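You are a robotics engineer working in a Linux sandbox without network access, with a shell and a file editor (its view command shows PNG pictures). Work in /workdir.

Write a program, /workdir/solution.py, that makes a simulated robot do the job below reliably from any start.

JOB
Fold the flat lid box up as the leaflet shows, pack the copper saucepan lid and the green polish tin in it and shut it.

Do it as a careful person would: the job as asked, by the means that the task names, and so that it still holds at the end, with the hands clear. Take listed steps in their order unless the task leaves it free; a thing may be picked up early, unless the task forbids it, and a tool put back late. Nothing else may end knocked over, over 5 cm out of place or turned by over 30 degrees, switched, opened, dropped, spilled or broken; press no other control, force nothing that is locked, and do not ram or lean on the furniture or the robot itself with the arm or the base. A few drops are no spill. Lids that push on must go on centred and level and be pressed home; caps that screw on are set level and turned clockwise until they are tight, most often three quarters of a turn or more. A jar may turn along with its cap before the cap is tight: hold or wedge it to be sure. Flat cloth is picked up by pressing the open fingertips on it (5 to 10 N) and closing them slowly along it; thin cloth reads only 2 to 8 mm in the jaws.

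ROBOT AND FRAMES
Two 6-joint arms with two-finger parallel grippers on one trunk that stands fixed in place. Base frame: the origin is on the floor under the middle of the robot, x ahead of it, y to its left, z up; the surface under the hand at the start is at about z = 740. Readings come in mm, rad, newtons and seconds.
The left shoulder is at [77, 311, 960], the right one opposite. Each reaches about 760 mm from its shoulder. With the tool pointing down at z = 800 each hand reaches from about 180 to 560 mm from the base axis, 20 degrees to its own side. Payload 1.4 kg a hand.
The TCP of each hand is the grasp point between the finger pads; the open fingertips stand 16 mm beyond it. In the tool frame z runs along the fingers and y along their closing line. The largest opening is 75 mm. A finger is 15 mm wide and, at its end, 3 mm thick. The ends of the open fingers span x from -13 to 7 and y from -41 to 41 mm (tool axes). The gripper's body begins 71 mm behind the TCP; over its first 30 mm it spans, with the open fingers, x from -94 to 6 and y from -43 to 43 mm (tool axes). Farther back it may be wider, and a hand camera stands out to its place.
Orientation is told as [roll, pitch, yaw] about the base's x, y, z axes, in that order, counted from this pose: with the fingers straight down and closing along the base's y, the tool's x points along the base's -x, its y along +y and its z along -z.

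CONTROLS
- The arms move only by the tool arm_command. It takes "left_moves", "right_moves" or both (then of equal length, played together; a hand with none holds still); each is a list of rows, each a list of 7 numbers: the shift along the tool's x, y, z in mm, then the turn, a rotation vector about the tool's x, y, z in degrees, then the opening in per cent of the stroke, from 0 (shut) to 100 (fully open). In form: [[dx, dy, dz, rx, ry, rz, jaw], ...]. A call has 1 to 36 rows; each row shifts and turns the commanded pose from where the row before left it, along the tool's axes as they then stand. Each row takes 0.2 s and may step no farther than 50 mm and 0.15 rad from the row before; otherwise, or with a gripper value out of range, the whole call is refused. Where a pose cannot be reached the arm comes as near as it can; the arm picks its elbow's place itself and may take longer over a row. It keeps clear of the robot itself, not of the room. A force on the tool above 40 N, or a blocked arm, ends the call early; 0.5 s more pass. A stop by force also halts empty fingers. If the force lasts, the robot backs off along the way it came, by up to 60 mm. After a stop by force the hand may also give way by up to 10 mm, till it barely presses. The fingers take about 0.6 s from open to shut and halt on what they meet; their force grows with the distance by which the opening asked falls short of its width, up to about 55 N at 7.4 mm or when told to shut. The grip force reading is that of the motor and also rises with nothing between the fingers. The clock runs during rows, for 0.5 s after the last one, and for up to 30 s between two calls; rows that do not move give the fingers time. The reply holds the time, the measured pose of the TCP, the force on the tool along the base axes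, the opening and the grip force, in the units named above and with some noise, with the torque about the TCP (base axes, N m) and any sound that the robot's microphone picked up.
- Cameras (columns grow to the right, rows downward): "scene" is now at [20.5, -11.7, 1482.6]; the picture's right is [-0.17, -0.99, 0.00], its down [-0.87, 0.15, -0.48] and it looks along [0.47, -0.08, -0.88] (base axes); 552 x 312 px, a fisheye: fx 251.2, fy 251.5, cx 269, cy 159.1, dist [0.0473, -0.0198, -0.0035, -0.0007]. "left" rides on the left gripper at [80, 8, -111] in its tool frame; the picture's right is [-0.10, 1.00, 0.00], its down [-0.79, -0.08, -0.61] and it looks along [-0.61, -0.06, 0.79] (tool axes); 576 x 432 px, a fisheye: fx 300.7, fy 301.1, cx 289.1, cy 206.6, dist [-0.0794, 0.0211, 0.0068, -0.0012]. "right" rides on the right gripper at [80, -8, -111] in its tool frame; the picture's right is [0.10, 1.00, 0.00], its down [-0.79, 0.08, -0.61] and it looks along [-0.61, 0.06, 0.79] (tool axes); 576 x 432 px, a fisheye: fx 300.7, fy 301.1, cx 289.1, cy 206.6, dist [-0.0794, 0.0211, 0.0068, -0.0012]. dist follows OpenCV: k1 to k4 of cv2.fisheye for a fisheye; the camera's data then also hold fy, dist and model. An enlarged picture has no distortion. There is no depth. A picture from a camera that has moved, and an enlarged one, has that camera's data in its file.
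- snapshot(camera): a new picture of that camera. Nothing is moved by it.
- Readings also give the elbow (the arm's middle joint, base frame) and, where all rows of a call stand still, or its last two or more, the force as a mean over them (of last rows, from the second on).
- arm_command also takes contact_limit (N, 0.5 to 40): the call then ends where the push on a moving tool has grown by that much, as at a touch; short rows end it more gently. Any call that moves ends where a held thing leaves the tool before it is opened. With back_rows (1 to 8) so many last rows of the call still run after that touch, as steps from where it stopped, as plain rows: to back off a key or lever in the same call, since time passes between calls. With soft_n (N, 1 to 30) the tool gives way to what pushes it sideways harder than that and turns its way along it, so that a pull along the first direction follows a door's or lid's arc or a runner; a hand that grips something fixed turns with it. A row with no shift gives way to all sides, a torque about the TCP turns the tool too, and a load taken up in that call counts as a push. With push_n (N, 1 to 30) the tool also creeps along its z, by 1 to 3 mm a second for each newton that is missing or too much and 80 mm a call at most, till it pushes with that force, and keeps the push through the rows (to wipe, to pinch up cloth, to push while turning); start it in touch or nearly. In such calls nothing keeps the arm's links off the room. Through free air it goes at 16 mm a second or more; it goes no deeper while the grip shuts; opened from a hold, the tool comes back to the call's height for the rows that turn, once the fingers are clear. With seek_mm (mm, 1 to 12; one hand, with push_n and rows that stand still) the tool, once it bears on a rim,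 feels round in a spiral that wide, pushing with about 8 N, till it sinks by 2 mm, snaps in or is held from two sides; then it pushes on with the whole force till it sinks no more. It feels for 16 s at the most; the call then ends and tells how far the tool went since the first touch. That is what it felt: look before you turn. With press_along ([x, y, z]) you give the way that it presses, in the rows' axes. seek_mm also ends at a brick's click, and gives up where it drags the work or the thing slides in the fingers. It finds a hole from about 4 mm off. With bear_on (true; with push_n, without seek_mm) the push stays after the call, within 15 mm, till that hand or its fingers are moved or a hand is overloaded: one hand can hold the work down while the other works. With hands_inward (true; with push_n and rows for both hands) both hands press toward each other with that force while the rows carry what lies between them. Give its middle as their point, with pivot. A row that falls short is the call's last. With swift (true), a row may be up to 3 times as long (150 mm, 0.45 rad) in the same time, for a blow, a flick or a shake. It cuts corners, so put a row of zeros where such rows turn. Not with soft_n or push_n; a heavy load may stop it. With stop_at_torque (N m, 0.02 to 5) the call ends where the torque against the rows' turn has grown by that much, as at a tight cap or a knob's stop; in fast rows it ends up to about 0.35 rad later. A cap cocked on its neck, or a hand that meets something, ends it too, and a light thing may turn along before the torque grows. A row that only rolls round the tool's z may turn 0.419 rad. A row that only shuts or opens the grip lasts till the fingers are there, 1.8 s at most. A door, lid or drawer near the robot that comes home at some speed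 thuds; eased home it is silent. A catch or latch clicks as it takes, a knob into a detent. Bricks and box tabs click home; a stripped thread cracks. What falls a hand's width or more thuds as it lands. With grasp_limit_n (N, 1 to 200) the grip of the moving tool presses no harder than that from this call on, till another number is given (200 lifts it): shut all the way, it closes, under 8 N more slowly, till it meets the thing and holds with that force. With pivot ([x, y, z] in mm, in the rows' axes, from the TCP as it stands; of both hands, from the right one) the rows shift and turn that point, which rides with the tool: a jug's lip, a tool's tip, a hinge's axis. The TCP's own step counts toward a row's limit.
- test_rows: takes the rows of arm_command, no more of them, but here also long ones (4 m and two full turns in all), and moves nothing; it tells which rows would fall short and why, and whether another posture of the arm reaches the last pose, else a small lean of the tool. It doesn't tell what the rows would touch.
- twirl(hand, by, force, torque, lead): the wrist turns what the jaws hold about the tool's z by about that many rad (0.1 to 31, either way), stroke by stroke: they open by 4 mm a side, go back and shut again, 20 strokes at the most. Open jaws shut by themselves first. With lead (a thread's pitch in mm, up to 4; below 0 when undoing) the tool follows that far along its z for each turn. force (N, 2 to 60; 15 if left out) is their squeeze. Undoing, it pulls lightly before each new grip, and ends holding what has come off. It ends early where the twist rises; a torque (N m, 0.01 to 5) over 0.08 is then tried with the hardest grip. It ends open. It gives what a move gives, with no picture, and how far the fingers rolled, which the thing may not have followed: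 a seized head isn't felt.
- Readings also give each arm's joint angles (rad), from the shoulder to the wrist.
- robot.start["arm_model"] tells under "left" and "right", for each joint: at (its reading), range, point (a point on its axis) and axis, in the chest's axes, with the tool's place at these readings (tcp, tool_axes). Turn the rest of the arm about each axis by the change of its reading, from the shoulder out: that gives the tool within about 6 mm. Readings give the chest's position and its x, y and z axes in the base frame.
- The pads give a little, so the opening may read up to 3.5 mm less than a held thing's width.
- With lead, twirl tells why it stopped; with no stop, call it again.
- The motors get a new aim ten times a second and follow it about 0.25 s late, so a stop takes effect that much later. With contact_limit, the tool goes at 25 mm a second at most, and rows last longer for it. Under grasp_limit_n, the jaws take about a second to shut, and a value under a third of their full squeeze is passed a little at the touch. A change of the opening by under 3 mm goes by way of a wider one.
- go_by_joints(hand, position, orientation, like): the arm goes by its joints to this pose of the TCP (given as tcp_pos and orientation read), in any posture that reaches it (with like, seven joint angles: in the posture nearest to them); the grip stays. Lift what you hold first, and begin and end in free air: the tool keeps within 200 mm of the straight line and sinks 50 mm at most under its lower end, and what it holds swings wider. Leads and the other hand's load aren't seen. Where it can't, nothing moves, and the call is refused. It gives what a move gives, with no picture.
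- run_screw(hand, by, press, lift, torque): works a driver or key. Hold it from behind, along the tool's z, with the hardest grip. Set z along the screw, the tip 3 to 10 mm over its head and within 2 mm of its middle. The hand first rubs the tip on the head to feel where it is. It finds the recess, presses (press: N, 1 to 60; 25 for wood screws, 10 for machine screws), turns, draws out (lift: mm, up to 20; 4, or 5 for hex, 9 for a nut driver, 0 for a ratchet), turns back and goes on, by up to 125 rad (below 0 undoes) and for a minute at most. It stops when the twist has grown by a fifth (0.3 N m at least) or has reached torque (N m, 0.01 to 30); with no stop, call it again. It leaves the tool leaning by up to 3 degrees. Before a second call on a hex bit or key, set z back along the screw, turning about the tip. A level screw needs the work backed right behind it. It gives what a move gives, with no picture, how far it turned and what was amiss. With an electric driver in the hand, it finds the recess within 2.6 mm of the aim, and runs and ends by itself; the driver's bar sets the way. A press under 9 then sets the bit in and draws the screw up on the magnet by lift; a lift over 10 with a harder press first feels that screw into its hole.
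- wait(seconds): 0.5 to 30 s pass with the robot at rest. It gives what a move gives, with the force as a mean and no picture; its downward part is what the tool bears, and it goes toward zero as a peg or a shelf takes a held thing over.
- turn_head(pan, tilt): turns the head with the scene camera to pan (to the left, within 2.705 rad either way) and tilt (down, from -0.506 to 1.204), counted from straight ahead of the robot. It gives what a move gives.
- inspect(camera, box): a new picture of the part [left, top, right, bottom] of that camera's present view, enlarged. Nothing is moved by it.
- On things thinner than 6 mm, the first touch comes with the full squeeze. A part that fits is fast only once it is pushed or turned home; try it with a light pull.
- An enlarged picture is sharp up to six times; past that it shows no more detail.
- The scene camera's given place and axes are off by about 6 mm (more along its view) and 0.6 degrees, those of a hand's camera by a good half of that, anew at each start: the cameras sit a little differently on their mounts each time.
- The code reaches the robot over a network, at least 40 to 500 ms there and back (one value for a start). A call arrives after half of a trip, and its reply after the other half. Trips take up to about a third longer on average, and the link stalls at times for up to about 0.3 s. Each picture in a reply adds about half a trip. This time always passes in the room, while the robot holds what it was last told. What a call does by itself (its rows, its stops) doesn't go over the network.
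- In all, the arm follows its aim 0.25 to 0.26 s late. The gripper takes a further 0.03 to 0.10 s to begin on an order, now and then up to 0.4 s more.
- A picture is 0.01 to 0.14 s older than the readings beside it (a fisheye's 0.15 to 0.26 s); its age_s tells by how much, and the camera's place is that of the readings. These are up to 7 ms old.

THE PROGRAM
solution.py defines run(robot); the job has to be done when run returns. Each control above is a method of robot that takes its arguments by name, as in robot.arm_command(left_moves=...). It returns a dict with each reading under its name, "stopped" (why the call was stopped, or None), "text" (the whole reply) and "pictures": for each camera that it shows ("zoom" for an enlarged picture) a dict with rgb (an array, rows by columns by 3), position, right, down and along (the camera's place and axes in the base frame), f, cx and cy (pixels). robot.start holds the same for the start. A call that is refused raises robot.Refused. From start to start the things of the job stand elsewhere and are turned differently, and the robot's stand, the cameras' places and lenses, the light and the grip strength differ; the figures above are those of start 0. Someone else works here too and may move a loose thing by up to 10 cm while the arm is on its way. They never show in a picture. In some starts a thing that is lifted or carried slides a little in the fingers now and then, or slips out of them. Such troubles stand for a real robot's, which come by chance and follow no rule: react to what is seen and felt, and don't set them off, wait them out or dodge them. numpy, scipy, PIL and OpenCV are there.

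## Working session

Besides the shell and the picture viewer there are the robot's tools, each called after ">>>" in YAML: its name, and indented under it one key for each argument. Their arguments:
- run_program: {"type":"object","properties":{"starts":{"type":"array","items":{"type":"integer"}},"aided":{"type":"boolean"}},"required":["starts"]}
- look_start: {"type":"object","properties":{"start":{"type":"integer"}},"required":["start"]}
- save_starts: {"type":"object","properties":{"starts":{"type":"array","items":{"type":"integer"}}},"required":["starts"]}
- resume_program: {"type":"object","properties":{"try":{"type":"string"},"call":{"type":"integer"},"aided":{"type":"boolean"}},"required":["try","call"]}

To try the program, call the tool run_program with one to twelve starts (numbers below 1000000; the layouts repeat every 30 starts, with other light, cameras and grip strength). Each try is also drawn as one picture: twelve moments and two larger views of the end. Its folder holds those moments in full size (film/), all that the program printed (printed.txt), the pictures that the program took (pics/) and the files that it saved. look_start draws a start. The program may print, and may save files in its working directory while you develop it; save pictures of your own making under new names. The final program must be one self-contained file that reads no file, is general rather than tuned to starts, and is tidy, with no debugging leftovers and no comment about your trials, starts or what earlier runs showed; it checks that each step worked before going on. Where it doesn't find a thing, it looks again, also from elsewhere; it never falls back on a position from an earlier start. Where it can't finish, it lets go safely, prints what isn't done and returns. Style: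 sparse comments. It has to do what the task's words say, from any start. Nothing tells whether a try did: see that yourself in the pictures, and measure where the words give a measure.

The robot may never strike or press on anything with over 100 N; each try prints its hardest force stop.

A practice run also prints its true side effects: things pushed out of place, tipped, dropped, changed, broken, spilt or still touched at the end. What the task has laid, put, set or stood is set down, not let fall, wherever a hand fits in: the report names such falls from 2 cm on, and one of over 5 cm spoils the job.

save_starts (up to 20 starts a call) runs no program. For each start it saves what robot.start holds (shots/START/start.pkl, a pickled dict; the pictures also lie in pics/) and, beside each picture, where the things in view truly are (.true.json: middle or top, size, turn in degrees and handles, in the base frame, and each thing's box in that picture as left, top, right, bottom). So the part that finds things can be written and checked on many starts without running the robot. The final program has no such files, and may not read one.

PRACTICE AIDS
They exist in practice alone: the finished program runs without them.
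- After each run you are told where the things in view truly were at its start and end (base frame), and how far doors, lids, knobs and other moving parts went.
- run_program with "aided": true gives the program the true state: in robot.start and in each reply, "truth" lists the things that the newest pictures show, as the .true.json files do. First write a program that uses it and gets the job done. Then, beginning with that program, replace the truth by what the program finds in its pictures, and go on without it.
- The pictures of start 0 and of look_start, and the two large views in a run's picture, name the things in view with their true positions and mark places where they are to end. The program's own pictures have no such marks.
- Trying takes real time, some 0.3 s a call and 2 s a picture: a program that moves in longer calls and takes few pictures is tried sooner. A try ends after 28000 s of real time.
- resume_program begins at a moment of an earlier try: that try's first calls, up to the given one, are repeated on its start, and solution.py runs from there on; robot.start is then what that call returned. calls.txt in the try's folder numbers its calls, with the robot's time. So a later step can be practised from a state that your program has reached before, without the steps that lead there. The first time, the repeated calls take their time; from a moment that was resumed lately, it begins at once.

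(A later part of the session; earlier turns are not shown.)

>>> run_program:
  starts: [303,305,306,309,311,312,313,314,316,317,319,321]

```text
start 303: the program ran to its end; ended at 1087 s after 487 calls; force stops 0; side effects: none; picture: runs/072_start303/film.png
truly, at the start (base frame, mm): flat lid box middle [491.0, 97.0, 741.0], turned -1.0 degrees; copper saucepan lid middle [557.0, 531.0, 755.0], turned -41.0 degrees; flat lid box inside top [491.0, 98.0, 743.0], turned -1.0 degrees; green polish tin middle [393.0, -323.0, 749.0], turned 76.0 degrees; flat lid box left lid wing middle [377.0, 326.0, 741.0], turned to 0.0 degrees (shut 90.0, open 0.0); flat lid box lid flap middle [497.0, 424.0, 741.0], turned to 0.0 degrees (shut 90.0, open 0.0); flat lid box left back ear middle [364.0, 212.0, 741.0], turned to 0.0 degrees (shut 90.0, open 0.0); flat lid box lid middle [495.0, 320.0, 741.0], turned to 0.0 degrees (shut 90.0, open 0.0); flat lid box inner wall middle [487.0, -79.0, 741.0], turned to -0.0 degrees (shut 90.0, open 0.0)
truly, at the end (base frame, mm): flat lid box middle [390.0, 7.0, 741.0], turned 4.0 degrees; copper saucepan lid middle [419.0, 9.0, 758.0], turned -125.0 degrees; flat lid box inside top [390.0, 9.0, 743.0], turned 4.0 degrees
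truly, parts that move: flat lid box left lid wing turns from 90 (shut) to 0 (open) degrees: 0 at the start, -0.1 to 151.8 on the way, 88.2 at the end; flat lid box lid flap turns from 90 (shut) to 0 (open) degrees: 0 at the start, -21.4 to 136.7 on the way, 87.8 at the end; flat lid box left back ear turns from 90 (shut) to 0 (open) degrees: 0 at the start, -0.4 to 168.7 on the way, 90 at the end; flat lid box lid turns from 90 (shut) to 0 (open) degrees: 0 at the start, -1.1 to 91.9 on the way, 91.9 at the end; flat lid box inner wall turns from 90 (shut) to 0 (open) degrees: -0 at the start, -0 to 111.1 on the way, 94.2 at the end; flat lid box left side turns from 90 (shut) to 0 (open) degrees: 0 at the start, 0 to 134.3 on the way, 90.1 at the end; flat lid box back wall turns from 90 (shut) to 0 (open) degrees: -0 at the start, -2.4 to 90.4 on the way, 87.7 at the end; flat lid box left front ear turns from 90 (shut) to 0 (open) degrees: -0 at the start, -0.4 to 131.8 on the way, 89.6 at the end
The box is folded, packed and shut.

start 305: the program ran to its end; ended at 1002 s after 467 calls; force stops 1, the hardest at 40 N; side effects: none; picture: runs/072_start305/film.png
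truly, at the start (base frame, mm): flat lid box middle [399.0, 105.0, 741.0], turned 27.0 degrees; copper saucepan lid middle [507.0, 529.0, 755.0], turned 114.0 degrees; flat lid box inside top [398.0, 107.0, 743.0], turned 27.0 degrees; green polish tin middle [354.0, -139.0, 749.0], turned 67.0 degrees; flat lid box left front ear middle [334.0, -53.0, 741.0], turned to -0.0 degrees (shut 90.0, open 0.0); flat lid box left side middle [284.0, 48.0, 741.0], turned to 0.0 degrees (shut 90.0, open 0.0); flat lid box lid flap middle [252.0, 398.0, 741.0], turned to 0.0 degrees (shut 90.0, open 0.0); flat lid box left back ear middle [233.0, 148.0, 741.0], turned to 0.0 degrees (shut 90.0, open 0.0); flat lid box front wall middle [450.0, 3.0, 741.0], turned to -0.0 degrees (shut 90.0, open 0.0); flat lid box wall top middle [464.0, -24.0, 741.0], turned to -0.0 degrees (shut 90.0, open 0.0); flat lid box inner wall middle [478.0, -51.0, 741.0], turned to -0.0 degrees (shut 90.0, open 0.0); flat lid box back wall middle [348.0, 208.0, 741.0], turned to -0.0 degrees (shut 90.0, open 0.0); flat lid box right lid wing middle [403.0, 361.0, 741.0], turned to 0.0 degrees (shut 90.0, open 0.0); flat lid box lid middle [299.0, 305.0, 741.0], turned to -0.0 degrees (shut 90.0, open 0.0); flat lid box left lid wing middle [192.0, 255.0, 741.0], turned to 0.0 degrees (shut 90.0, open 0.0); flat lid box right front ear middle [565.0, 63.0, 741.0], turned to -0.0 degrees (shut 90.0, open 0.0)
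truly, at the end (base frame, mm): flat lid box middle [391.0, -14.0, 741.0], turned 8.0 degrees; copper saucepan lid middle [417.0, -7.0, 758.0], turned 16.0 degrees; flat lid box inside top [391.0, -12.0, 743.0], turned 8.0 degrees
truly, parts that move: flat lid box left front ear turns from 90 (shut) to 0 (open) degrees: -0 at the start, -1.7 to 129.5 on the way, 89.6 at the end; flat lid box left side turns from 90 (shut) to 0 (open) degrees: 0 at the start, 0 to 135.2 on the way, 89.5 at the end; flat lid box lid flap turns from 90 (shut) to 0 (open) degrees: 0 at the start, -20.9 to 136 on the way, 87.9 at the end; flat lid box left back ear turns from 90 (shut) to 0 (open) degrees: 0 at the start, -1.7 to 169.2 on the way, 89.7 at the end; flat lid box front wall turns from 90 (shut) to 0 (open) degrees: -0 at the start, -0 to 90.7 on the way, 89.5 at the end; flat lid box wall top turns from 90 (shut) to 0 (open) degrees: -0 at the start, -0 to 96.6 on the way, 84.6 at the end; flat lid box inner wall turns from 90 (shut) to 0 (open) degrees: -0 at the start, -0 to 106.2 on the way, 94.6 at the end; flat lid box back wall turns from 90 (shut) to 0 (open) degrees: -0 at the start, -2.4 to 90.4 on the way, 87.7 at the end
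Backing off from "front wall up and rolled over": stopped in row 1 (right hand): the force on the tool passed its limit at 40 N (the readings are from after the stop); the commanded pose is now the measured one.
The box is folded, packed and shut.

start 306: the program ran to its end; ended at 1059 s after 600 calls; force stops 2, the hardest at 40 N; side effects: none; picture: runs/072_start306/film.png
truly, at the start (base frame, mm): flat lid box middle [364.0, -111.0, 741.0], turned 8.0 degrees; copper saucepan lid middle [351.0, 386.0, 755.0], turned -89.0 degrees; flat lid box inside top [364.0, -110.0, 743.0], turned 8.0 degrees; green polish tin middle [282.0, -383.0, 749.0], turned -31.0 degrees; flat lid box wall top middle [385.0, -255.0, 741.0], turned to -0.0 degrees (shut 90.0, open 0.0); flat lid box inner wall middle [389.0, -285.0, 741.0], turned to -0.0 degrees (shut 90.0, open 0.0); flat lid box front wall middle [380.0, -225.0, 741.0], turned to -0.0 degrees (shut 90.0, open 0.0); flat lid box left front ear middle [252.0, -241.0, 741.0], turned to -0.0 degrees (shut 90.0, open 0.0); flat lid box lid flap middle [318.0, 213.0, 741.0], turned to 0.0 degrees (shut 90.0, open 0.0); flat lid box left side middle [236.0, -130.0, 741.0], turned to 0.0 degrees (shut 90.0, open 0.0); flat lid box right front ear middle [508.0, -205.0, 741.0], turned to -0.0 degrees (shut 90.0, open 0.0); flat lid box right side middle [492.0, -93.0, 741.0], turned to 0.0 degrees (shut 90.0, open 0.0); flat lid box back wall middle [348.0, 2.0, 741.0], turned to -0.0 degrees (shut 90.0, open 0.0); flat lid box left back ear middle [221.0, -18.0, 741.0], turned to 0.0 degrees (shut 90.0, open 0.0); flat lid box lid middle [333.0, 110.0, 741.0], turned to 0.0 degrees (shut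 90.0, open 0.0); flat lid box left lid wing middle [215.0, 96.0, 741.0], turned to 0.0 degrees (shut 90.0, open 0.0)
truly, at the end (base frame, mm): flat lid box middle [387.0, -38.0, 741.0], turned 3.0 degrees; copper saucepan lid middle [414.0, -36.0, 758.0], turned -180.0 degrees; flat lid box inside top [387.0, -36.0, 743.0], turned 3.0 degrees; green polish tin middle [331.0, -54.0, 752.0], turned 7.0 degrees
truly, parts that move: flat lid box wall top turns from 90 (shut) to 0 (open) degrees: -0 at the start, -0 to 96.4 on the way, 83.6 at the end; flat lid box inner wall turns from 90 (shut) to 0 (open) degrees: -0 at the start, -0 to 108.9 on the way, 95.6 at the end; flat lid box front wall turns from 90 (shut) to 0 (open) degrees: -0 at the start, -0.1 to 90.6 on the way, 89.5 at the end; flat lid box left front ear turns from 90 (shut) to 0 (open) degrees: -0 at the start, -14.7 to 133.7 on the way, 89.6 at the end; flat lid box lid flap turns from 90 (shut) to 0 (open) degrees: 0 at the start, -20.2 to 136.5 on the way, 88 at the end; flat lid box left side turns from 90 (shut) to 0 (open) degrees: 0 at the start, 0 to 141.8 on the way, 89.5 at the end; flat lid box right front ear turns from 90 (shut) to 0 (open) degrees: -0 at the start, -2.1 to 133 on the way, 89.6 at the end; flat lid box right side turns from 90 (shut) to 0 (open) degrees: 0 at the start, 0 to 135.5 on the way, 89.5 at the end
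Backing off from "sides up": stopped in row 4 (right hand): the force on the tool passed its limit at 40 N (the readings are from after the stop); the commanded pose is now the measured one.
Backing off from "sides up": stopped in row 2 (right hand): the force on the tool passed its limit at 40 N (the readings are from after the stop); the commanded pose is now the measured one.
Backing off from "sides up": right hand out of reach, approached as far as the arm can: row 6 (row 6: the arm would meet the robot's body; short by 4.0 mm and 0.017 rad).
Backing off from "sides up": right hand out of reach, approached as far as the arm can: row 6 (row 6: the arm would meet the robot's body; short by 4.0 mm and 0.017 rad).
The box is folded, packed and shut.

start 309: the program ran to its end; ended at 973 s after 488 calls; force stops 0; side effects: none; picture: runs/072_start309/film.png
truly, at the start (base frame, mm): flat lid box middle [509.0, 12.0, 741.0], turned 28.0 degrees; copper saucepan lid middle [724.0, 340.0, 755.0], turned -136.0 degrees; flat lid box inside top [508.0, 13.0, 743.0], turned 28.0 degrees; green polish tin middle [601.0, -287.0, 749.0], turned 64.0 degrees; flat lid box lid flap middle [358.0, 302.0, 741.0], turned to 0.0 degrees (shut 90.0, open 0.0); flat lid box lid middle [406.0, 210.0, 741.0], turned to -0.0 degrees (shut 90.0, open 0.0); flat lid box left lid wing middle [299.0, 158.0, 741.0], turned to 0.0 degrees (shut 90.0, open 0.0); flat lid box right lid wing middle [509.0, 267.0, 741.0], turned to 0.0 degrees (shut 90.0, open 0.0); flat lid box left front ear middle [447.0, -148.0, 741.0], turned to -0.0 degrees (shut 90.0, open 0.0)
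truly, at the end (base frame, mm): flat lid box middle [405.0, 8.0, 741.0], turned -5.0 degrees; copper saucepan lid middle [432.0, 7.0, 758.0], turned 132.0 degrees; flat lid box inside top [405.0, 9.0, 743.0], turned -5.0 degrees
truly, parts that move: flat lid box lid flap turns from 90 (shut) to 0 (open) degrees: 0 at the start, -21.4 to 137.6 on the way, 87.9 at the end; flat lid box lid turns from 90 (shut) to 0 (open) degrees: -0 at the start, -1 to 91.9 on the way, 91.8 at the end; flat lid box left lid wing turns from 90 (shut) to 0 (open) degrees: 0 at the start, -0.3 to 152.8 on the way, 88.3 at the end; flat lid box right lid wing turns from 90 (shut) to 0 (open) degrees: 0 at the start, 0 to 155.2 on the way, 88.8 at the end; flat lid box left front ear turns from 90 (shut) to 0 (open) degrees: -0 at the start, -1.4 to 133.3 on the way, 89.6 at the end; flat lid box back wall turns from 90 (shut) to 0 (open) degrees: -0 at the start, -2.4 to 90.4 on the way, 87.7 at the end; flat lid box left back ear turns from 90 (shut) to 0 (open) degrees: 0 at the start, -1.4 to 168.4 on the way, 89.7 at the end; flat lid box right back ear turns from 90 (shut) to 0 (open) degrees: 0 at the start, -1.8 to 168.8 on the way, 95 at the end
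Backing off from "saucepan lid packed": the left hand holds 0.0 mm.
The box is folded, packed and shut.

start 311: the program ran to its end; ended at 977 s after 466 calls; force stops 0; side effects: none; picture: runs/072_start311/film.png
truly, at the start (base frame, mm): flat lid box middle [431.0, 17.0, 741.0], turned -10.0 degrees; copper saucepan lid middle [451.0, 428.0, 755.0], turned -159.0 degrees; flat lid box inside top [431.0, 19.0, 743.0], turned -10.0 degrees; green polish tin middle [602.0, -223.0, 749.0], turned 65.0 degrees; flat lid box left back ear middle [324.0, 150.0, 741.0], turned to 0.0 degrees (shut 90.0, open 0.0); flat lid box left lid wing middle [354.0, 261.0, 741.0], turned to 0.0 degrees (shut 90.0, open 0.0); flat lid box left side middle [304.0, 40.0, 741.0], turned to 0.0 degrees (shut 90.0, open 0.0); flat lid box back wall middle [451.0, 130.0, 741.0], turned to -0.0 degrees (shut 90.0, open 0.0); flat lid box lid middle [470.0, 237.0, 741.0], turned to 0.0 degrees (shut 90.0, open 0.0); flat lid box left front ear middle [284.0, -71.0, 741.0], turned to -0.0 degrees (shut 90.0, open 0.0); flat lid box lid flap middle [488.0, 340.0, 741.0], turned to 0.0 degrees (shut 90.0, open 0.0); flat lid box front wall middle [411.0, -95.0, 741.0], turned to -0.0 degrees (shut 90.0, open 0.0); flat lid box right back ear middle [578.0, 105.0, 741.0], turned to 0.0 degrees (shut 90.0, open 0.0); flat lid box inner wall middle [400.0, -156.0, 741.0], turned to -0.0 degrees (shut 90.0, open 0.0); flat lid box right lid wing middle [587.0, 220.0, 741.0], turned to 0.0 degrees (shut 90.0, open 0.0); flat lid box wall top middle [406.0, -126.0, 741.0], turned to -0.0 degrees (shut 90.0, open 0.0)
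truly, at the end (base frame, mm): flat lid box middle [357.0, -40.0, 741.0], turned 0.0 degrees; copper saucepan lid middle [384.0, -38.0, 758.0], turned 114.0 degrees; flat lid box inside top [357.0, -38.0, 743.0], turned 0.0 degrees
truly, parts that move: flat lid box left back ear turns from 90 (shut) to 0 (open) degrees: 0 at the start, -14.8 to 167.9 on the way, 89.5 at the end; flat lid box left lid wing turns from 90 (shut) to 0 (open) degrees: 0 at the start, 0 to 153.5 on the way, 88.5 at the end; flat lid box left side turns from 90 (shut) to 0 (open) degrees: 0 at the start, 0 to 141.9 on the way, 89.5 at the end; flat lid box back wall turns from 90 (shut) to 0 (open) degrees: -0 at the start, -2.4 to 90.4 on the way, 87.6 at the end; flat lid box lid turns from 90 (shut) to 0 (open) degrees: 0 at the start, -1 to 91.9 on the way, 91.7 at the end; flat lid box left front ear turns from 90 (shut) to 0 (open) degrees: -0 at the start, -14.8 to 131.3 on the way, 89.6 at the end; flat lid box lid flap turns from 90 (shut) to 0 (open) degrees: 0 at the start, -20.8 to 137.2 on the way, 88 at the end; flat lid box front wall turns from 90 (shut) to 0 (open) degrees: -0 at the start, -0 to 90.5 on the way, 89.5 at the end
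The box is folded, packed and shut.

start 312: the program ran to its end; ended at 981 s after 512 calls; force stops 1, the hardest at 40 N; side effects: none; picture: runs/072_start312/film.png
truly, at the start (base frame, mm): flat lid box middle [491.0, 71.0, 741.0], turned -1.0 degrees; copper saucepan lid middle [427.0, 512.0, 755.0], turned -132.0 degrees; flat lid box inside top [492.0, 73.0, 743.0], turned -1.0 degrees; green polish tin middle [422.0, -285.0, 749.0], turned -172.0 degrees; flat lid box left lid wing middle [379.0, 301.0, 741.0], turned to 0.0 degrees (shut 90.0, open 0.0); flat lid box left back ear middle [365.0, 187.0, 741.0], turned to 0.0 degrees (shut 90.0, open 0.0); flat lid box lid middle [497.0, 294.0, 741.0], turned to 0.0 degrees (shut 90.0, open 0.0); flat lid box back wall middle [494.0, 186.0, 741.0], turned to -0.0 degrees (shut 90.0, open 0.0); flat lid box left side middle [362.0, 74.0, 741.0], turned to 0.0 degrees (shut 90.0, open 0.0); flat lid box lid flap middle [499.0, 399.0, 741.0], turned to 0.0 degrees (shut 90.0, open 0.0); flat lid box right lid wing middle [615.0, 295.0, 741.0], turned to 0.0 degrees (shut 90.0, open 0.0); flat lid box right back ear middle [623.0, 181.0, 741.0], turned to 0.0 degrees (shut 90.0, open 0.0); flat lid box left front ear middle [360.0, -38.0, 741.0], turned to -0.0 degrees (shut 90.0, open 0.0); flat lid box front wall middle [489.0, -43.0, 741.0], turned to -0.0 degrees (shut 90.0, open 0.0); flat lid box right side middle [621.0, 68.0, 741.0], turned to 0.0 degrees (shut 90.0, open 0.0); flat lid box wall top middle [488.0, -74.0, 741.0], turned to -0.0 degrees (shut 90.0, open 0.0)
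truly, at the end (base frame, mm): flat lid box middle [346.0, -16.0, 741.0], turned 4.0 degrees; copper saucepan lid middle [376.0, -14.0, 758.0], turned 142.0 degrees
truly, parts that move: flat lid box left lid wing turns from 90 (shut) to 0 (open) degrees: 0 at the start, 0 to 153.6 on the way, 88.2 at the end; flat lid box left back ear turns from 90 (shut) to 0 (open) degrees: 0 at the start, -12.3 to 169.1 on the way, 89.8 at the end; flat lid box lid turns from 90 (shut) to 0 (open) degrees: 0 at the start, -1 to 91.4 on the way, 91.1 at the end; flat lid box back wall turns from 90 (shut) to 0 (open) degrees: -0 at the start, -2.4 to 90.4 on the way, 87.6 at the end; flat lid box left side turns from 90 (shut) to 0 (open) degrees: 0 at the start, 0 to 140.7 on the way, 89.6 at the end; flat lid box lid flap turns from 90 (shut) to 0 (open) degrees: 0 at the start, -21.6 to 138.1 on the way, 88.5 at the end; flat lid box right lid wing turns from 90 (shut) to 0 (open) degrees: 0 at the start, -0.1 to 155.8 on the way, 89.1 at the end; flat lid box right back ear turns from 90 (shut) to 0 (open) degrees: 0 at the start, -4.4 to 168.9 on the way, 97.1 at the end
Backing off from "front wall up and rolled over": stopped in row 2 (right hand): the force on the tool passed its limit at 40 N (the readings are from after the stop); the commanded pose is now the measured one.
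The box is folded, packed and shut.

start 313: the program ran to its end; ended at 987 s after 478 calls; force stops 1, the hardest at 44 N; side effects: none; picture: runs/072_start313/film.png
truly, at the start (base frame, mm): flat lid box middle [326.0, -14.0, 741.0], turned 14.0 degrees; copper saucepan lid middle [329.0, 412.0, 755.0], turned 5.0 degrees; flat lid box inside top [325.0, -12.0, 743.0], turned 14.0 degrees; green polish tin middle [259.0, -358.0, 749.0], turned 58.0 degrees; flat lid box right back ear middle [424.0, 127.0, 741.0], turned to 0.0 degrees (shut 90.0, open 0.0); flat lid box right lid wing middle [386.0, 235.0, 741.0], turned to 0.0 degrees (shut 90.0, open 0.0); flat lid box back wall middle [298.0, 97.0, 741.0], turned to -0.0 degrees (shut 90.0, open 0.0); flat lid box lid middle [272.0, 203.0, 741.0], turned to -0.0 degrees (shut 90.0, open 0.0); flat lid box front wall middle [353.0, -125.0, 741.0], turned to -0.0 degrees (shut 90.0, open 0.0); flat lid box wall top middle [361.0, -154.0, 741.0], turned to -0.0 degrees (shut 90.0, open 0.0); flat lid box left front ear middle [228.0, -154.0, 741.0], turned to -0.0 degrees (shut 90.0, open 0.0); flat lid box inner wall middle [368.0, -184.0, 741.0], turned to -0.0 degrees (shut 90.0, open 0.0); flat lid box right side middle [451.0, 17.0, 741.0], turned to 0.0 degrees (shut 90.0, open 0.0); flat lid box lid flap middle [247.0, 305.0, 741.0], turned to 0.0 degrees (shut 90.0, open 0.0); flat lid box left side middle [200.0, -45.0, 741.0], turned to 0.0 degrees (shut 90.0, open 0.0); flat lid box left lid wing middle [156.0, 178.0, 741.0], turned to 0.0 degrees (shut 90.0, open 0.0)
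truly, at the end (base frame, mm): flat lid box middle [355.0, -45.0, 741.0], turned 4.0 degrees; copper saucepan lid middle [387.0, -42.0, 758.0], turned -83.0 degrees; flat lid box inside top [355.0, -43.0, 743.0], turned 4.0 degrees; green polish tin middle [297.0, -60.0, 752.0], turned 81.0 degrees; flat lid box left front ear middle [288.0, -133.0, 769.0], turned to 89.6 degrees (shut 90.0, open 0.0); flat lid box wall top middle [360.0, -128.0, 797.0], turned to 82.7 degrees (shut 90.0, open 0.0); flat lid box front wall middle [361.0, -131.0, 769.0], turned to 89.5 degrees (shut 90.0, open 0.0)
truly, parts that move: flat lid box right back ear turns from 90 (shut) to 0 (open) degrees: 0 at the start, -4.4 to 172 on the way, 89.7 at the end; flat lid box right lid wing turns from 90 (shut) to 0 (open) degrees: 0 at the start, 0 to 154.2 on the way, 88.5 at the end; flat lid box back wall turns from 90 (shut) to 0 (open) degrees: -0 at the start, -2.3 to 90.4 on the way, 87.7 at the end; flat lid box lid turns from 90 (shut) to 0 (open) degrees: -0 at the start, -1 to 91.7 on the way, 91.7 at the end; flat lid box front wall turns from 90 (shut) to 0 (open) degrees: -0 at the start, -0 to 90.7 on the way, 89.5 at the end; flat lid box wall top turns from 90 (shut) to 0 (open) degrees: -0 at the start, -0 to 98.3 on the way, 82.7 at the end; flat lid box left front ear turns from 90 (shut) to 0 (open) degrees: -0 at the start, -4.5 to 131.6 on the way, 89.6 at the end; flat lid box inner wall turns from 90 (shut) to 0 (open) degrees: -0 at the start, -0 to 110 on the way, 96.5 at the end
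Backing off from "lid shut": stopped in row 4 (right hand): the force on the tool passed its limit at 44 N (the readings are from after the stop); the commanded pose is now the measured one.
The box is folded, packed and shut.

start 314: the program ran to its end; ended at 891 s after 472 calls; force stops 0; side effects: none; picture: runs/072_start314/film.png
truly, at the start (base frame, mm): flat lid box middle [363.0, 100.0, 741.0], turned 7.0 degrees; copper saucepan lid middle [516.0, 495.0, 755.0], turned -5.0 degrees; flat lid box inside top [363.0, 101.0, 743.0], turned 7.0 degrees; green polish tin middle [385.0, -284.0, 749.0], turned 93.0 degrees; flat lid box left front ear middle [250.0, -29.0, 741.0], turned to -0.0 degrees (shut 90.0, open 0.0); flat lid box front wall middle [378.0, -14.0, 741.0], turned to -0.0 degrees (shut 90.0, open 0.0); flat lid box wall top middle [382.0, -44.0, 741.0], turned to -0.0 degrees (shut 90.0, open 0.0); flat lid box inner wall middle [386.0, -74.0, 741.0], turned to -0.0 degrees (shut 90.0, open 0.0); flat lid box left side middle [235.0, 83.0, 741.0], turned to 0.0 degrees (shut 90.0, open 0.0); flat lid box back wall middle [348.0, 213.0, 741.0], turned to -0.0 degrees (shut 90.0, open 0.0); flat lid box lid middle [334.0, 321.0, 741.0], turned to 0.0 degrees (shut 90.0, open 0.0); flat lid box left back ear middle [220.0, 194.0, 741.0], turned to 0.0 degrees (shut 90.0, open 0.0); flat lid box left lid wing middle [216.0, 309.0, 741.0], turned to 0.0 degrees (shut 90.0, open 0.0); flat lid box right back ear middle [476.0, 228.0, 741.0], turned to 0.0 degrees (shut 90.0, open 0.0); flat lid box right lid wing middle [451.0, 340.0, 741.0], turned to 0.0 degrees (shut 90.0, open 0.0); flat lid box right front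 ear middle [505.0, 5.0, 741.0], turned to -0.0 degrees (shut 90.0, open 0.0)
truly, at the end (base frame, mm): flat lid box middle [370.0, -20.0, 741.0], turned 13.0 degrees; copper saucepan lid middle [396.0, -8.0, 758.0], turned -94.0 degrees; flat lid box inside top [369.0, -18.0, 743.0], turned 13.0 degrees
truly, parts that move: flat lid box left front ear turns from 90 (shut) to 0 (open) degrees: -0 at the start, -9 to 131.4 on the way, 89.6 at the end; flat lid box front wall turns from 90 (shut) to 0 (open) degrees: -0 at the start, -0 to 90.8 on the way, 89.5 at the end; flat lid box wall top turns from 90 (shut) to 0 (open) degrees: -0 at the start, -0 to 98.3 on the way, 82.4 at the end; flat lid box inner wall turns from 90 (shut) to 0 (open) degrees: -0 at the start, -0 to 111.3 on the way, 96.8 at the end; flat lid box left side turns from 90 (shut) to 0 (open) degrees: 0 at the start, 0 to 139.1 on the way, 89.7 at the end; flat lid box back wall turns from 90 (shut) to 0 (open) degrees: -0 at the start, -2.5 to 90.4 on the way, 90.4 at the end; flat lid box lid turns from 90 (shut) to 0 (open) degrees: 0 at the start, -1.1 to 93 on the way, 91.8 at the end; flat lid box left back ear turns from 90 (shut) to 0 (open) degrees: 0 at the start, -9 to 169 on the way, 89.9 at the end
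The box is folded, packed and shut.

start 316: the program ran to its end; ended at 969 s after 519 calls; force stops 0; side effects: none; picture: runs/072_start316/film.png
truly, at the start (base frame, mm): flat lid box middle [449.0, -150.0, 741.0], turned 28.0 degrees; copper saucepan lid middle [377.0, 382.0, 755.0], turned 116.0 degrees; flat lid box inside top [448.0, -148.0, 743.0], turned 28.0 degrees; green polish tin middle [553.0, -483.0, 749.0], turned 15.0 degrees; flat lid box left side middle [334.0, -210.0, 741.0], turned to 0.0 degrees (shut 90.0, open 0.0); flat lid box left back ear middle [282.0, -110.0, 741.0], turned to 0.0 degrees (shut 90.0, open 0.0); flat lid box left front ear middle [387.0, -309.0, 741.0], turned to -0.0 degrees (shut 90.0, open 0.0); flat lid box back wall middle [396.0, -49.0, 741.0], turned to -0.0 degrees (shut 90.0, open 0.0); flat lid box front wall middle [502.0, -251.0, 741.0], turned to -0.0 degrees (shut 90.0, open 0.0); flat lid box wall top middle [516.0, -278.0, 741.0], turned to -0.0 degrees (shut 90.0, open 0.0); flat lid box inner wall middle [530.0, -305.0, 741.0], turned to -0.0 degrees (shut 90.0, open 0.0); flat lid box left lid wing middle [238.0, -4.0, 741.0], turned to 0.0 degrees (shut 90.0, open 0.0); flat lid box right side middle [563.0, -90.0, 741.0], turned to 0.0 degrees (shut 90.0, open 0.0); flat lid box lid middle [345.0, 48.0, 741.0], turned to 0.0 degrees (shut 90.0, open 0.0); flat lid box right back ear middle [511.0, 10.0, 741.0], turned to 0.0 degrees (shut 90.0, open 0.0); flat lid box right front ear middle [615.0, -190.0, 741.0], turned to -0.0 degrees (shut 90.0, open 0.0)
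truly, at the end (base frame, mm): flat lid box middle [361.0, -30.0, 741.0], turned -2.0 degrees; copper saucepan lid middle [391.0, -32.0, 758.0], turned 41.0 degrees; flat lid box inside top [361.0, -28.0, 743.0], turned -2.0 degrees
truly, parts that move: flat lid box left side turns from 90 (shut) to 0 (open) degrees: 0 at the start, 0 to 138.1 on the way, 90 at the end; flat lid box left back ear turns from 90 (shut) to 0 (open) degrees: 0 at the start, -7 to 166 on the way, 89.7 at the end; flat lid box left front ear turns from 90 (shut) to 0 (open) degrees: -0 at the start, -7.1 to 132.5 on the way, 89.6 at the end; flat lid box back wall turns from 90 (shut) to 0 (open) degrees: -0 at the start, -2.4 to 90.4 on the way, 87.6 at the end; flat lid box front wall turns from 90 (shut) to 0 (open) degrees: -0 at the start, -0 to 90.5 on the way, 89.5 at the end; flat lid box wall top turns from 90 (shut) to 0 (open) degrees: -0 at the start, -0 to 98.2 on the way, 84.9 at the end; flat lid box inner wall turns from 90 (shut) to 0 (open) degrees: -0 at the start, -0 to 109.4 on the way, 94.3 at the end; flat lid box left lid wing turns from 90 (shut) to 0 (open) degrees: 0 at the start, -0.3 to 152.4 on the way, 88.2 at the end
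Backing off from "polish tin packed": the right hand holds 0.0 mm.
The box is folded, packed and shut.

start 317: the program ran to its end; ended at 969 s after 499 calls; force stops 0; side effects: none; picture: runs/072_start317/film.png
truly, at the start (base frame, mm): flat lid box middle [412.0, -109.0, 741.0], turned 16.0 degrees; copper saucepan lid middle [407.0, 410.0, 755.0], turned 61.0 degrees; flat lid box inside top [411.0, -108.0, 743.0], turned 16.0 degrees; green polish tin middle [407.0, -403.0, 749.0], turned 111.0 degrees; flat lid box left side middle [288.0, -146.0, 741.0], turned to 0.0 degrees (shut 90.0, open 0.0); flat lid box left front ear middle [319.0, -254.0, 741.0], turned to -0.0 degrees (shut 90.0, open 0.0); flat lid box front wall middle [444.0, -219.0, 741.0], turned to -0.0 degrees (shut 90.0, open 0.0); flat lid box wall top middle [452.0, -249.0, 741.0], turned to -0.0 degrees (shut 90.0, open 0.0); flat lid box inner wall middle [461.0, -278.0, 741.0], turned to -0.0 degrees (shut 90.0, open 0.0); flat lid box left back ear middle [256.0, -38.0, 741.0], turned to 0.0 degrees (shut 90.0, open 0.0); flat lid box back wall middle [379.0, 0.0, 741.0], turned to -0.0 degrees (shut 90.0, open 0.0); flat lid box right side middle [536.0, -73.0, 741.0], turned to 0.0 degrees (shut 90.0, open 0.0); flat lid box right front ear middle [567.0, -181.0, 741.0], turned to -0.0 degrees (shut 90.0, open 0.0); flat lid box right back ear middle [504.0, 35.0, 741.0], turned to 0.0 degrees (shut 90.0, open 0.0); flat lid box left lid wing middle [234.0, 75.0, 741.0], turned to 0.0 degrees (shut 90.0, open 0.0); flat lid box lid middle [349.0, 105.0, 741.0], turned to 0.0 degrees (shut 90.0, open 0.0)
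truly, at the end (base frame, mm): flat lid box middle [352.0, -38.0, 741.0], turned -8.0 degrees; copper saucepan lid middle [384.0, -42.0, 758.0], turned -25.0 degrees; flat lid box inside top [352.0, -36.0, 743.0], turned -8.0 degrees; flat lid box wall top middle [340.0, -121.0, 797.0], turned to 84.1 degrees (shut 90.0, open 0.0)
truly, parts that move: flat lid box left side turns from 90 (shut) to 0 (open) degrees: 0 at the start, 0 to 135.7 on the way, 89.8 at the end; flat lid box left front ear turns from 90 (shut) to 0 (open) degrees: -0 at the start, -2.5 to 131.9 on the way, 89.6 at the end; flat lid box front wall turns from 90 (shut) to 0 (open) degrees: -0 at the start, -0 to 90.5 on the way, 89.5 at the end; flat lid box wall top turns from 90 (shut) to 0 (open) degrees: -0 at the start, -0 to 98.3 on the way, 84.1 at the end; flat lid box inner wall turns from 90 (shut) to 0 (open) degrees: -0 at the start, -0 to 109.3 on the way, 95.1 at the end; flat lid box left back ear turns from 90 (shut) to 0 (open) degrees: 0 at the start, -2.5 to 167.7 on the way, 90 at the end; flat lid box back wall turns from 90 (shut) to 0 (open) degrees: -0 at the start, -2.5 to 90.4 on the way, 87.9 at the end; flat lid box right side turns from 90 (shut) to 0 (open) degrees: 0 at the start, 0 to 135.3 on the way, 89.5 at the end
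The box is folded, packed and shut.

start 319: the program ran to its end; ended at 912 s after 453 calls; force stops 0; side effects: none; picture: runs/072_start319/film.png
truly, at the start (base frame, mm): flat lid box middle [504.0, -27.0, 741.0], turned 33.0 degrees; copper saucepan lid middle [455.0, 443.0, 755.0], turned 86.0 degrees; flat lid box inside top [503.0, -26.0, 743.0], turned 33.0 degrees; green polish tin middle [562.0, -337.0, 749.0], turned -51.0 degrees; flat lid box lid flap middle [327.0, 248.0, 741.0], turned to 0.0 degrees (shut 90.0, open 0.0); flat lid box lid middle [383.0, 160.0, 741.0], turned to -0.0 degrees (shut 90.0, open 0.0); flat lid box left lid wing middle [282.0, 99.0, 741.0], turned to 0.0 degrees (shut 90.0, open 0.0); flat lid box right lid wing middle [481.0, 227.0, 741.0], turned to 0.0 degrees (shut 90.0, open 0.0); flat lid box back wall middle [442.0, 69.0, 741.0], turned to -0.0 degrees (shut 90.0, open 0.0); flat lid box left back ear middle [334.0, -2.0, 741.0], turned to 0.0 degrees (shut 90.0, open 0.0); flat lid box right back ear middle [552.0, 137.0, 741.0], turned to 0.0 degrees (shut 90.0, open 0.0); flat lid box left side middle [395.0, -97.0, 741.0], turned to 0.0 degrees (shut 90.0, open 0.0); flat lid box right side middle [613.0, 42.0, 741.0], turned to 0.0 degrees (shut 90.0, open 0.0); flat lid box left front ear middle [456.0, -192.0, 741.0], turned to -0.0 degrees (shut 90.0, open 0.0)
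truly, at the end (base frame, mm): flat lid box middle [381.0, -11.0, 741.0], turned 3.0 degrees; copper saucepan lid middle [409.0, -7.0, 758.0], turned 10.0 degrees; flat lid box inside top [381.0, -9.0, 743.0], turned 3.0 degrees
truly, parts that move: flat lid box lid flap turns from 90 (shut) to 0 (open) degrees: 0 at the start, -20.4 to 137.5 on the way, 88.3 at the end; flat lid box lid turns from 90 (shut) to 0 (open) degrees: -0 at the start, -1 to 91.9 on the way, 91.4 at the end; flat lid box left lid wing turns from 90 (shut) to 0 (open) degrees: 0 at the start, -0.5 to 153 on the way, 88.1 at the end; flat lid box right lid wing turns from 90 (shut) to 0 (open) degrees: 0 at the start, 0 to 153.2 on the way, 88.1 at the end; flat lid box back wall turns from 90 (shut) to 0 (open) degrees: -0 at the start, -2.3 to 90.4 on the way, 87.6 at the end; flat lid box left back ear turns from 90 (shut) to 0 (open) degrees: 0 at the start, -2.2 to 168.5 on the way, 89.7 at the end; flat lid box right back ear turns from 90 (shut) to 0 (open) degrees: 0 at the start, -2.8 to 169.8 on the way, 95.7 at the end; flat lid box left side turns from 90 (shut) to 0 (open) degrees: 0 at the start, 0 to 135.4 on the way, 89.5 at the end
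The box is folded, packed and shut.

start 321: the program ran to its end; ended at 896 s after 473 calls; force stops 0; side effects: none; picture: runs/072_start321/film.png
truly, at the start (base frame, mm): flat lid box middle [379.0, -1.0, 741.0], turned -12.0 degrees; copper saucepan lid middle [353.0, 476.0, 755.0], turned -112.0 degrees; flat lid box inside top [380.0, 1.0, 743.0], turned -12.0 degrees; green polish tin middle [512.0, -229.0, 749.0], turned -179.0 degrees; flat lid box left lid wing middle [309.0, 245.0, 741.0], turned to 0.0 degrees (shut 90.0, open 0.0); flat lid box lid flap middle [445.0, 320.0, 741.0], turned to 0.0 degrees (shut 90.0, open 0.0); flat lid box inner wall middle [344.0, -173.0, 741.0], turned to -0.0 degrees (shut 90.0, open 0.0); flat lid box wall top middle [350.0, -143.0, 741.0], turned to -0.0 degrees (shut 90.0, open 0.0); flat lid box lid middle [424.0, 218.0, 741.0], turned to 0.0 degrees (shut 90.0, open 0.0); flat lid box right front ear middle [483.0, -137.0, 741.0], turned to -0.0 degrees (shut 90.0, open 0.0); flat lid box front wall middle [357.0, -113.0, 741.0], turned to -0.0 degrees (shut 90.0, open 0.0); flat lid box left back ear middle [276.0, 135.0, 741.0], turned to 0.0 degrees (shut 90.0, open 0.0)
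truly, at the end (base frame, mm): flat lid box middle [381.0, -15.0, 741.0], turned -3.0 degrees; copper saucepan lid middle [413.0, -15.0, 758.0], turned 154.0 degrees; flat lid box inside top [381.0, -13.0, 743.0], turned -3.0 degrees
truly, parts that move: flat lid box left lid wing turns from 90 (shut) to 0 (open) degrees: 0 at the start, 0 to 151.4 on the way, 88 at the end; flat lid box lid flap turns from 90 (shut) to 0 (open) degrees: 0 at the start, -21.9 to 137.4 on the way, 88.9 at the end; flat lid box inner wall turns from 90 (shut) to 0 (open) degrees: -0 at the start, -0 to 107.9 on the way, 94.8 at the end; flat lid box wall top turns from 90 (shut) to 0 (open) degrees: -0 at the start, -0 to 97.8 on the way, 84.4 at the end; flat lid box lid turns from 90 (shut) to 0 (open) degrees: 0 at the start, -1 to 91.1 on the way, 90.6 at the end; flat lid box right front ear turns from 90 (shut) to 0 (open) degrees: -0 at the start, -1.9 to 134.4 on the way, 89.6 at the end; flat lid box front wall turns from 90 (shut) to 0 (open) degrees: -0 at the start, -0 to 90.6 on the way, 89.5 at the end; flat lid box left back ear turns from 90 (shut) to 0 (open) degrees: 0 at the start, -0.8 to 169.1 on the way, 90.5 at the end
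Backing off from "sides up": right hand out of reach, approached as far as the arm can: row 1 (row 1: the arm would meet the robot's body; short by 14.0 mm and 0.0 rad).
The box is folded, packed and shut.
```

```bash
cd /workdir && ls runs/072_start305/pics | tail -24; tail -32 runs/072_start305/calls.txt | cut -c1-160
```

```text
462_left.json
462_left.png
473_zoom.json
473_zoom.png
474_zoom.json
474_zoom.png
475_zoom.json
475_zoom.png
476_scene.json
476_scene.png
479_right.json
479_right.png
490_zoom.json
490_zoom.png
491_zoom.json
491_zoom.png
492_zoom.json
492_zoom.png
494_zoom.json
494_zoom.png
501_zoom.json
501_zoom.png
515_zoom.json
515_zoom.png
436 939.9 s arm_command
437 941.9 s arm_command
438 942.9 s arm_command
439 945.5 s arm_command
440 947.3 s arm_command
441 949.7 s arm_command
442 953.6 s arm_command
443 953.9 s inspect
444 956.5 s inspect
445 957.0 s inspect
446 960.8 s arm_command
447 961.1 s inspect
448 963.5 s arm_command
449 965.1 s arm_command
450 966.8 s arm_command
451 968.4 s arm_command
452 970.8 s arm_command
453 973.6 s arm_command
454 973.9 s inspect
455 977.4 s arm_command
456 979.8 s arm_command
457 981.2 s arm_command
458 983.1 s arm_command
459 984.7 s arm_command
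460 985.9 s arm_command
461 986.9 s arm_command
462 989.1 s arm_command
463 991.0 s arm_command
464 995.2 s arm_command
465 997.8 s arm_command
466 1001.7 s arm_command
467 1002.0 s inspect
```

```bash
cd /workdir && cat > ends.py <<'E'
import sys,glob,cv2,numpy as np
tiles=[]
for d in sorted(glob.glob(f'runs/{sys.argv[1]}_start*')):
    z=sorted(glob.glob(d+'/pics/*_zoom.png'))
    r=sorted(glob.glob(d+'/pics/*_right.png'))[-1]
    after=[f for f in z if f>r]
    row=[]
    for f in (after[1],z[-1]):
        im=cv2.imread(f); k=min(300/im.shape[1],230/im.shape[0])
        im=cv2.resize(im,None,fx=k,fy=k,interpolation=cv2.INTER_AREA)
        t=np.zeros((232,302,3),np.uint8); t[:im.shape[0],:im.shape[1]]=im; row.append(t)
    t=np.hstack(row); cv2.putText(t,d.split('start')[1],(4,18),0,0.6,(0,255,255),2); tiles.append(t)
while len(tiles)%3: tiles.append(0*tiles[0])
cv2.imwrite(f'ends_{sys.argv[1]}.png',np.vstack([np.hstack(tiles[i:i+3]) for i in range(0,len(tiles),3)]))
E
python3 ends.py 072
```

```text
(no output)
```

View /workdir/ends_072.png

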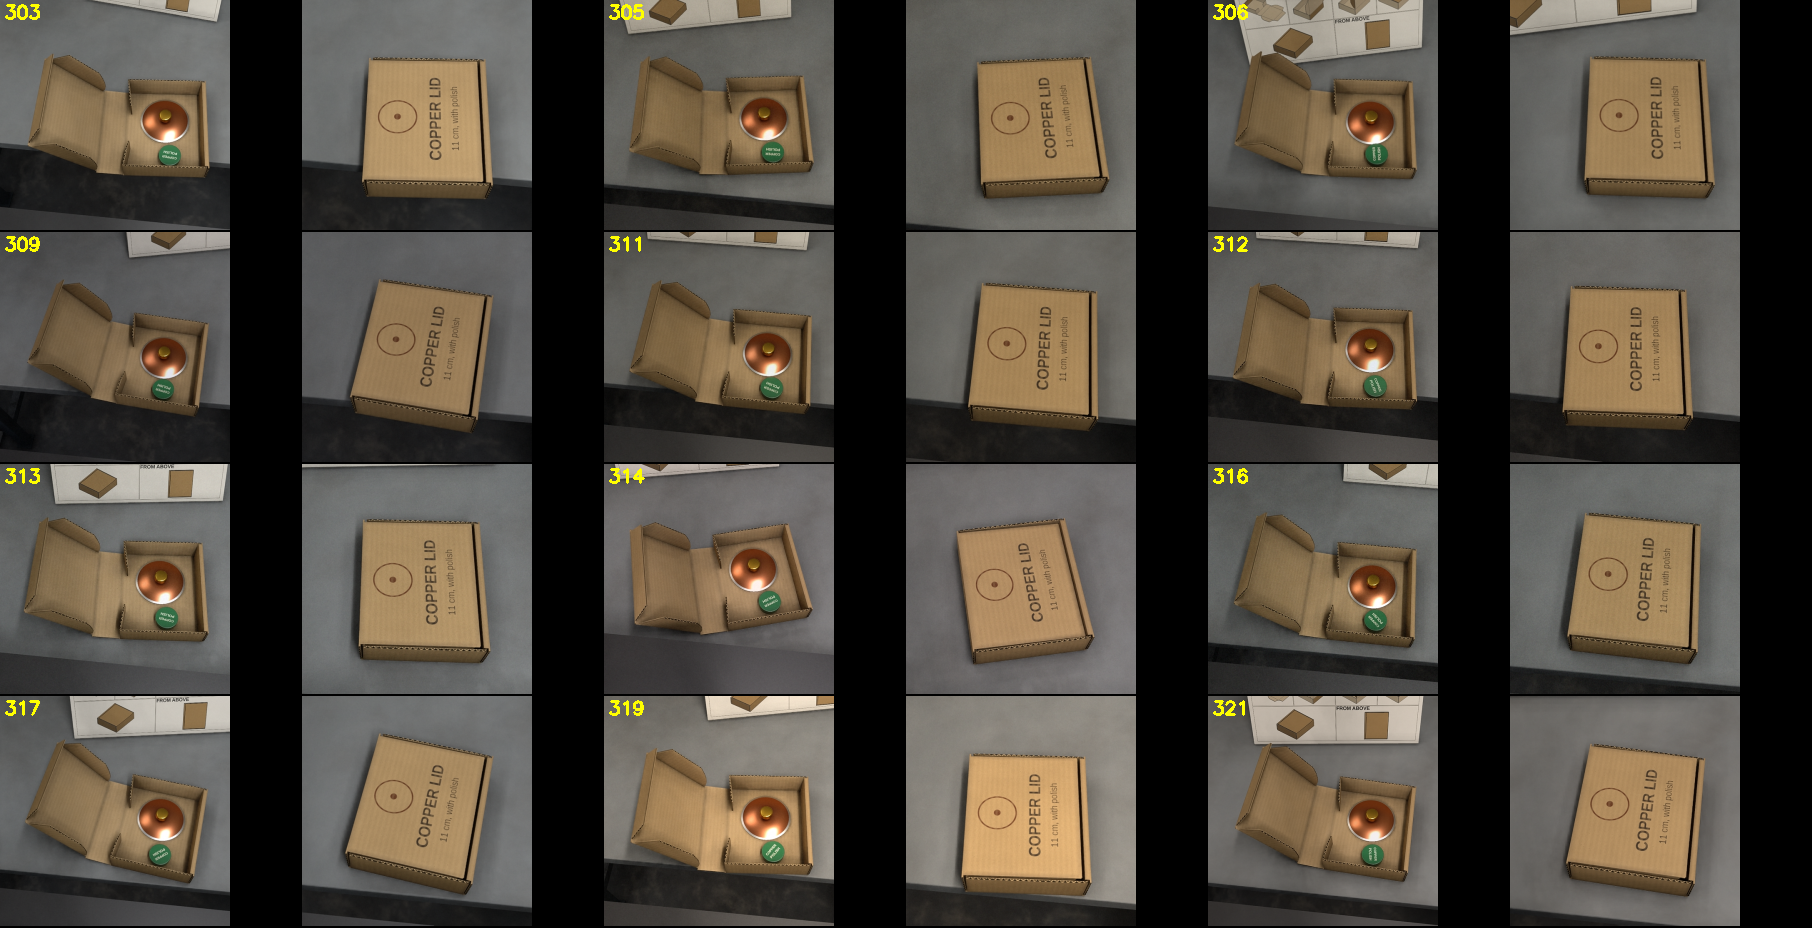

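```bash
cd /workdir && cp solution.py old/final_072.py
```

```text
(no output)
```

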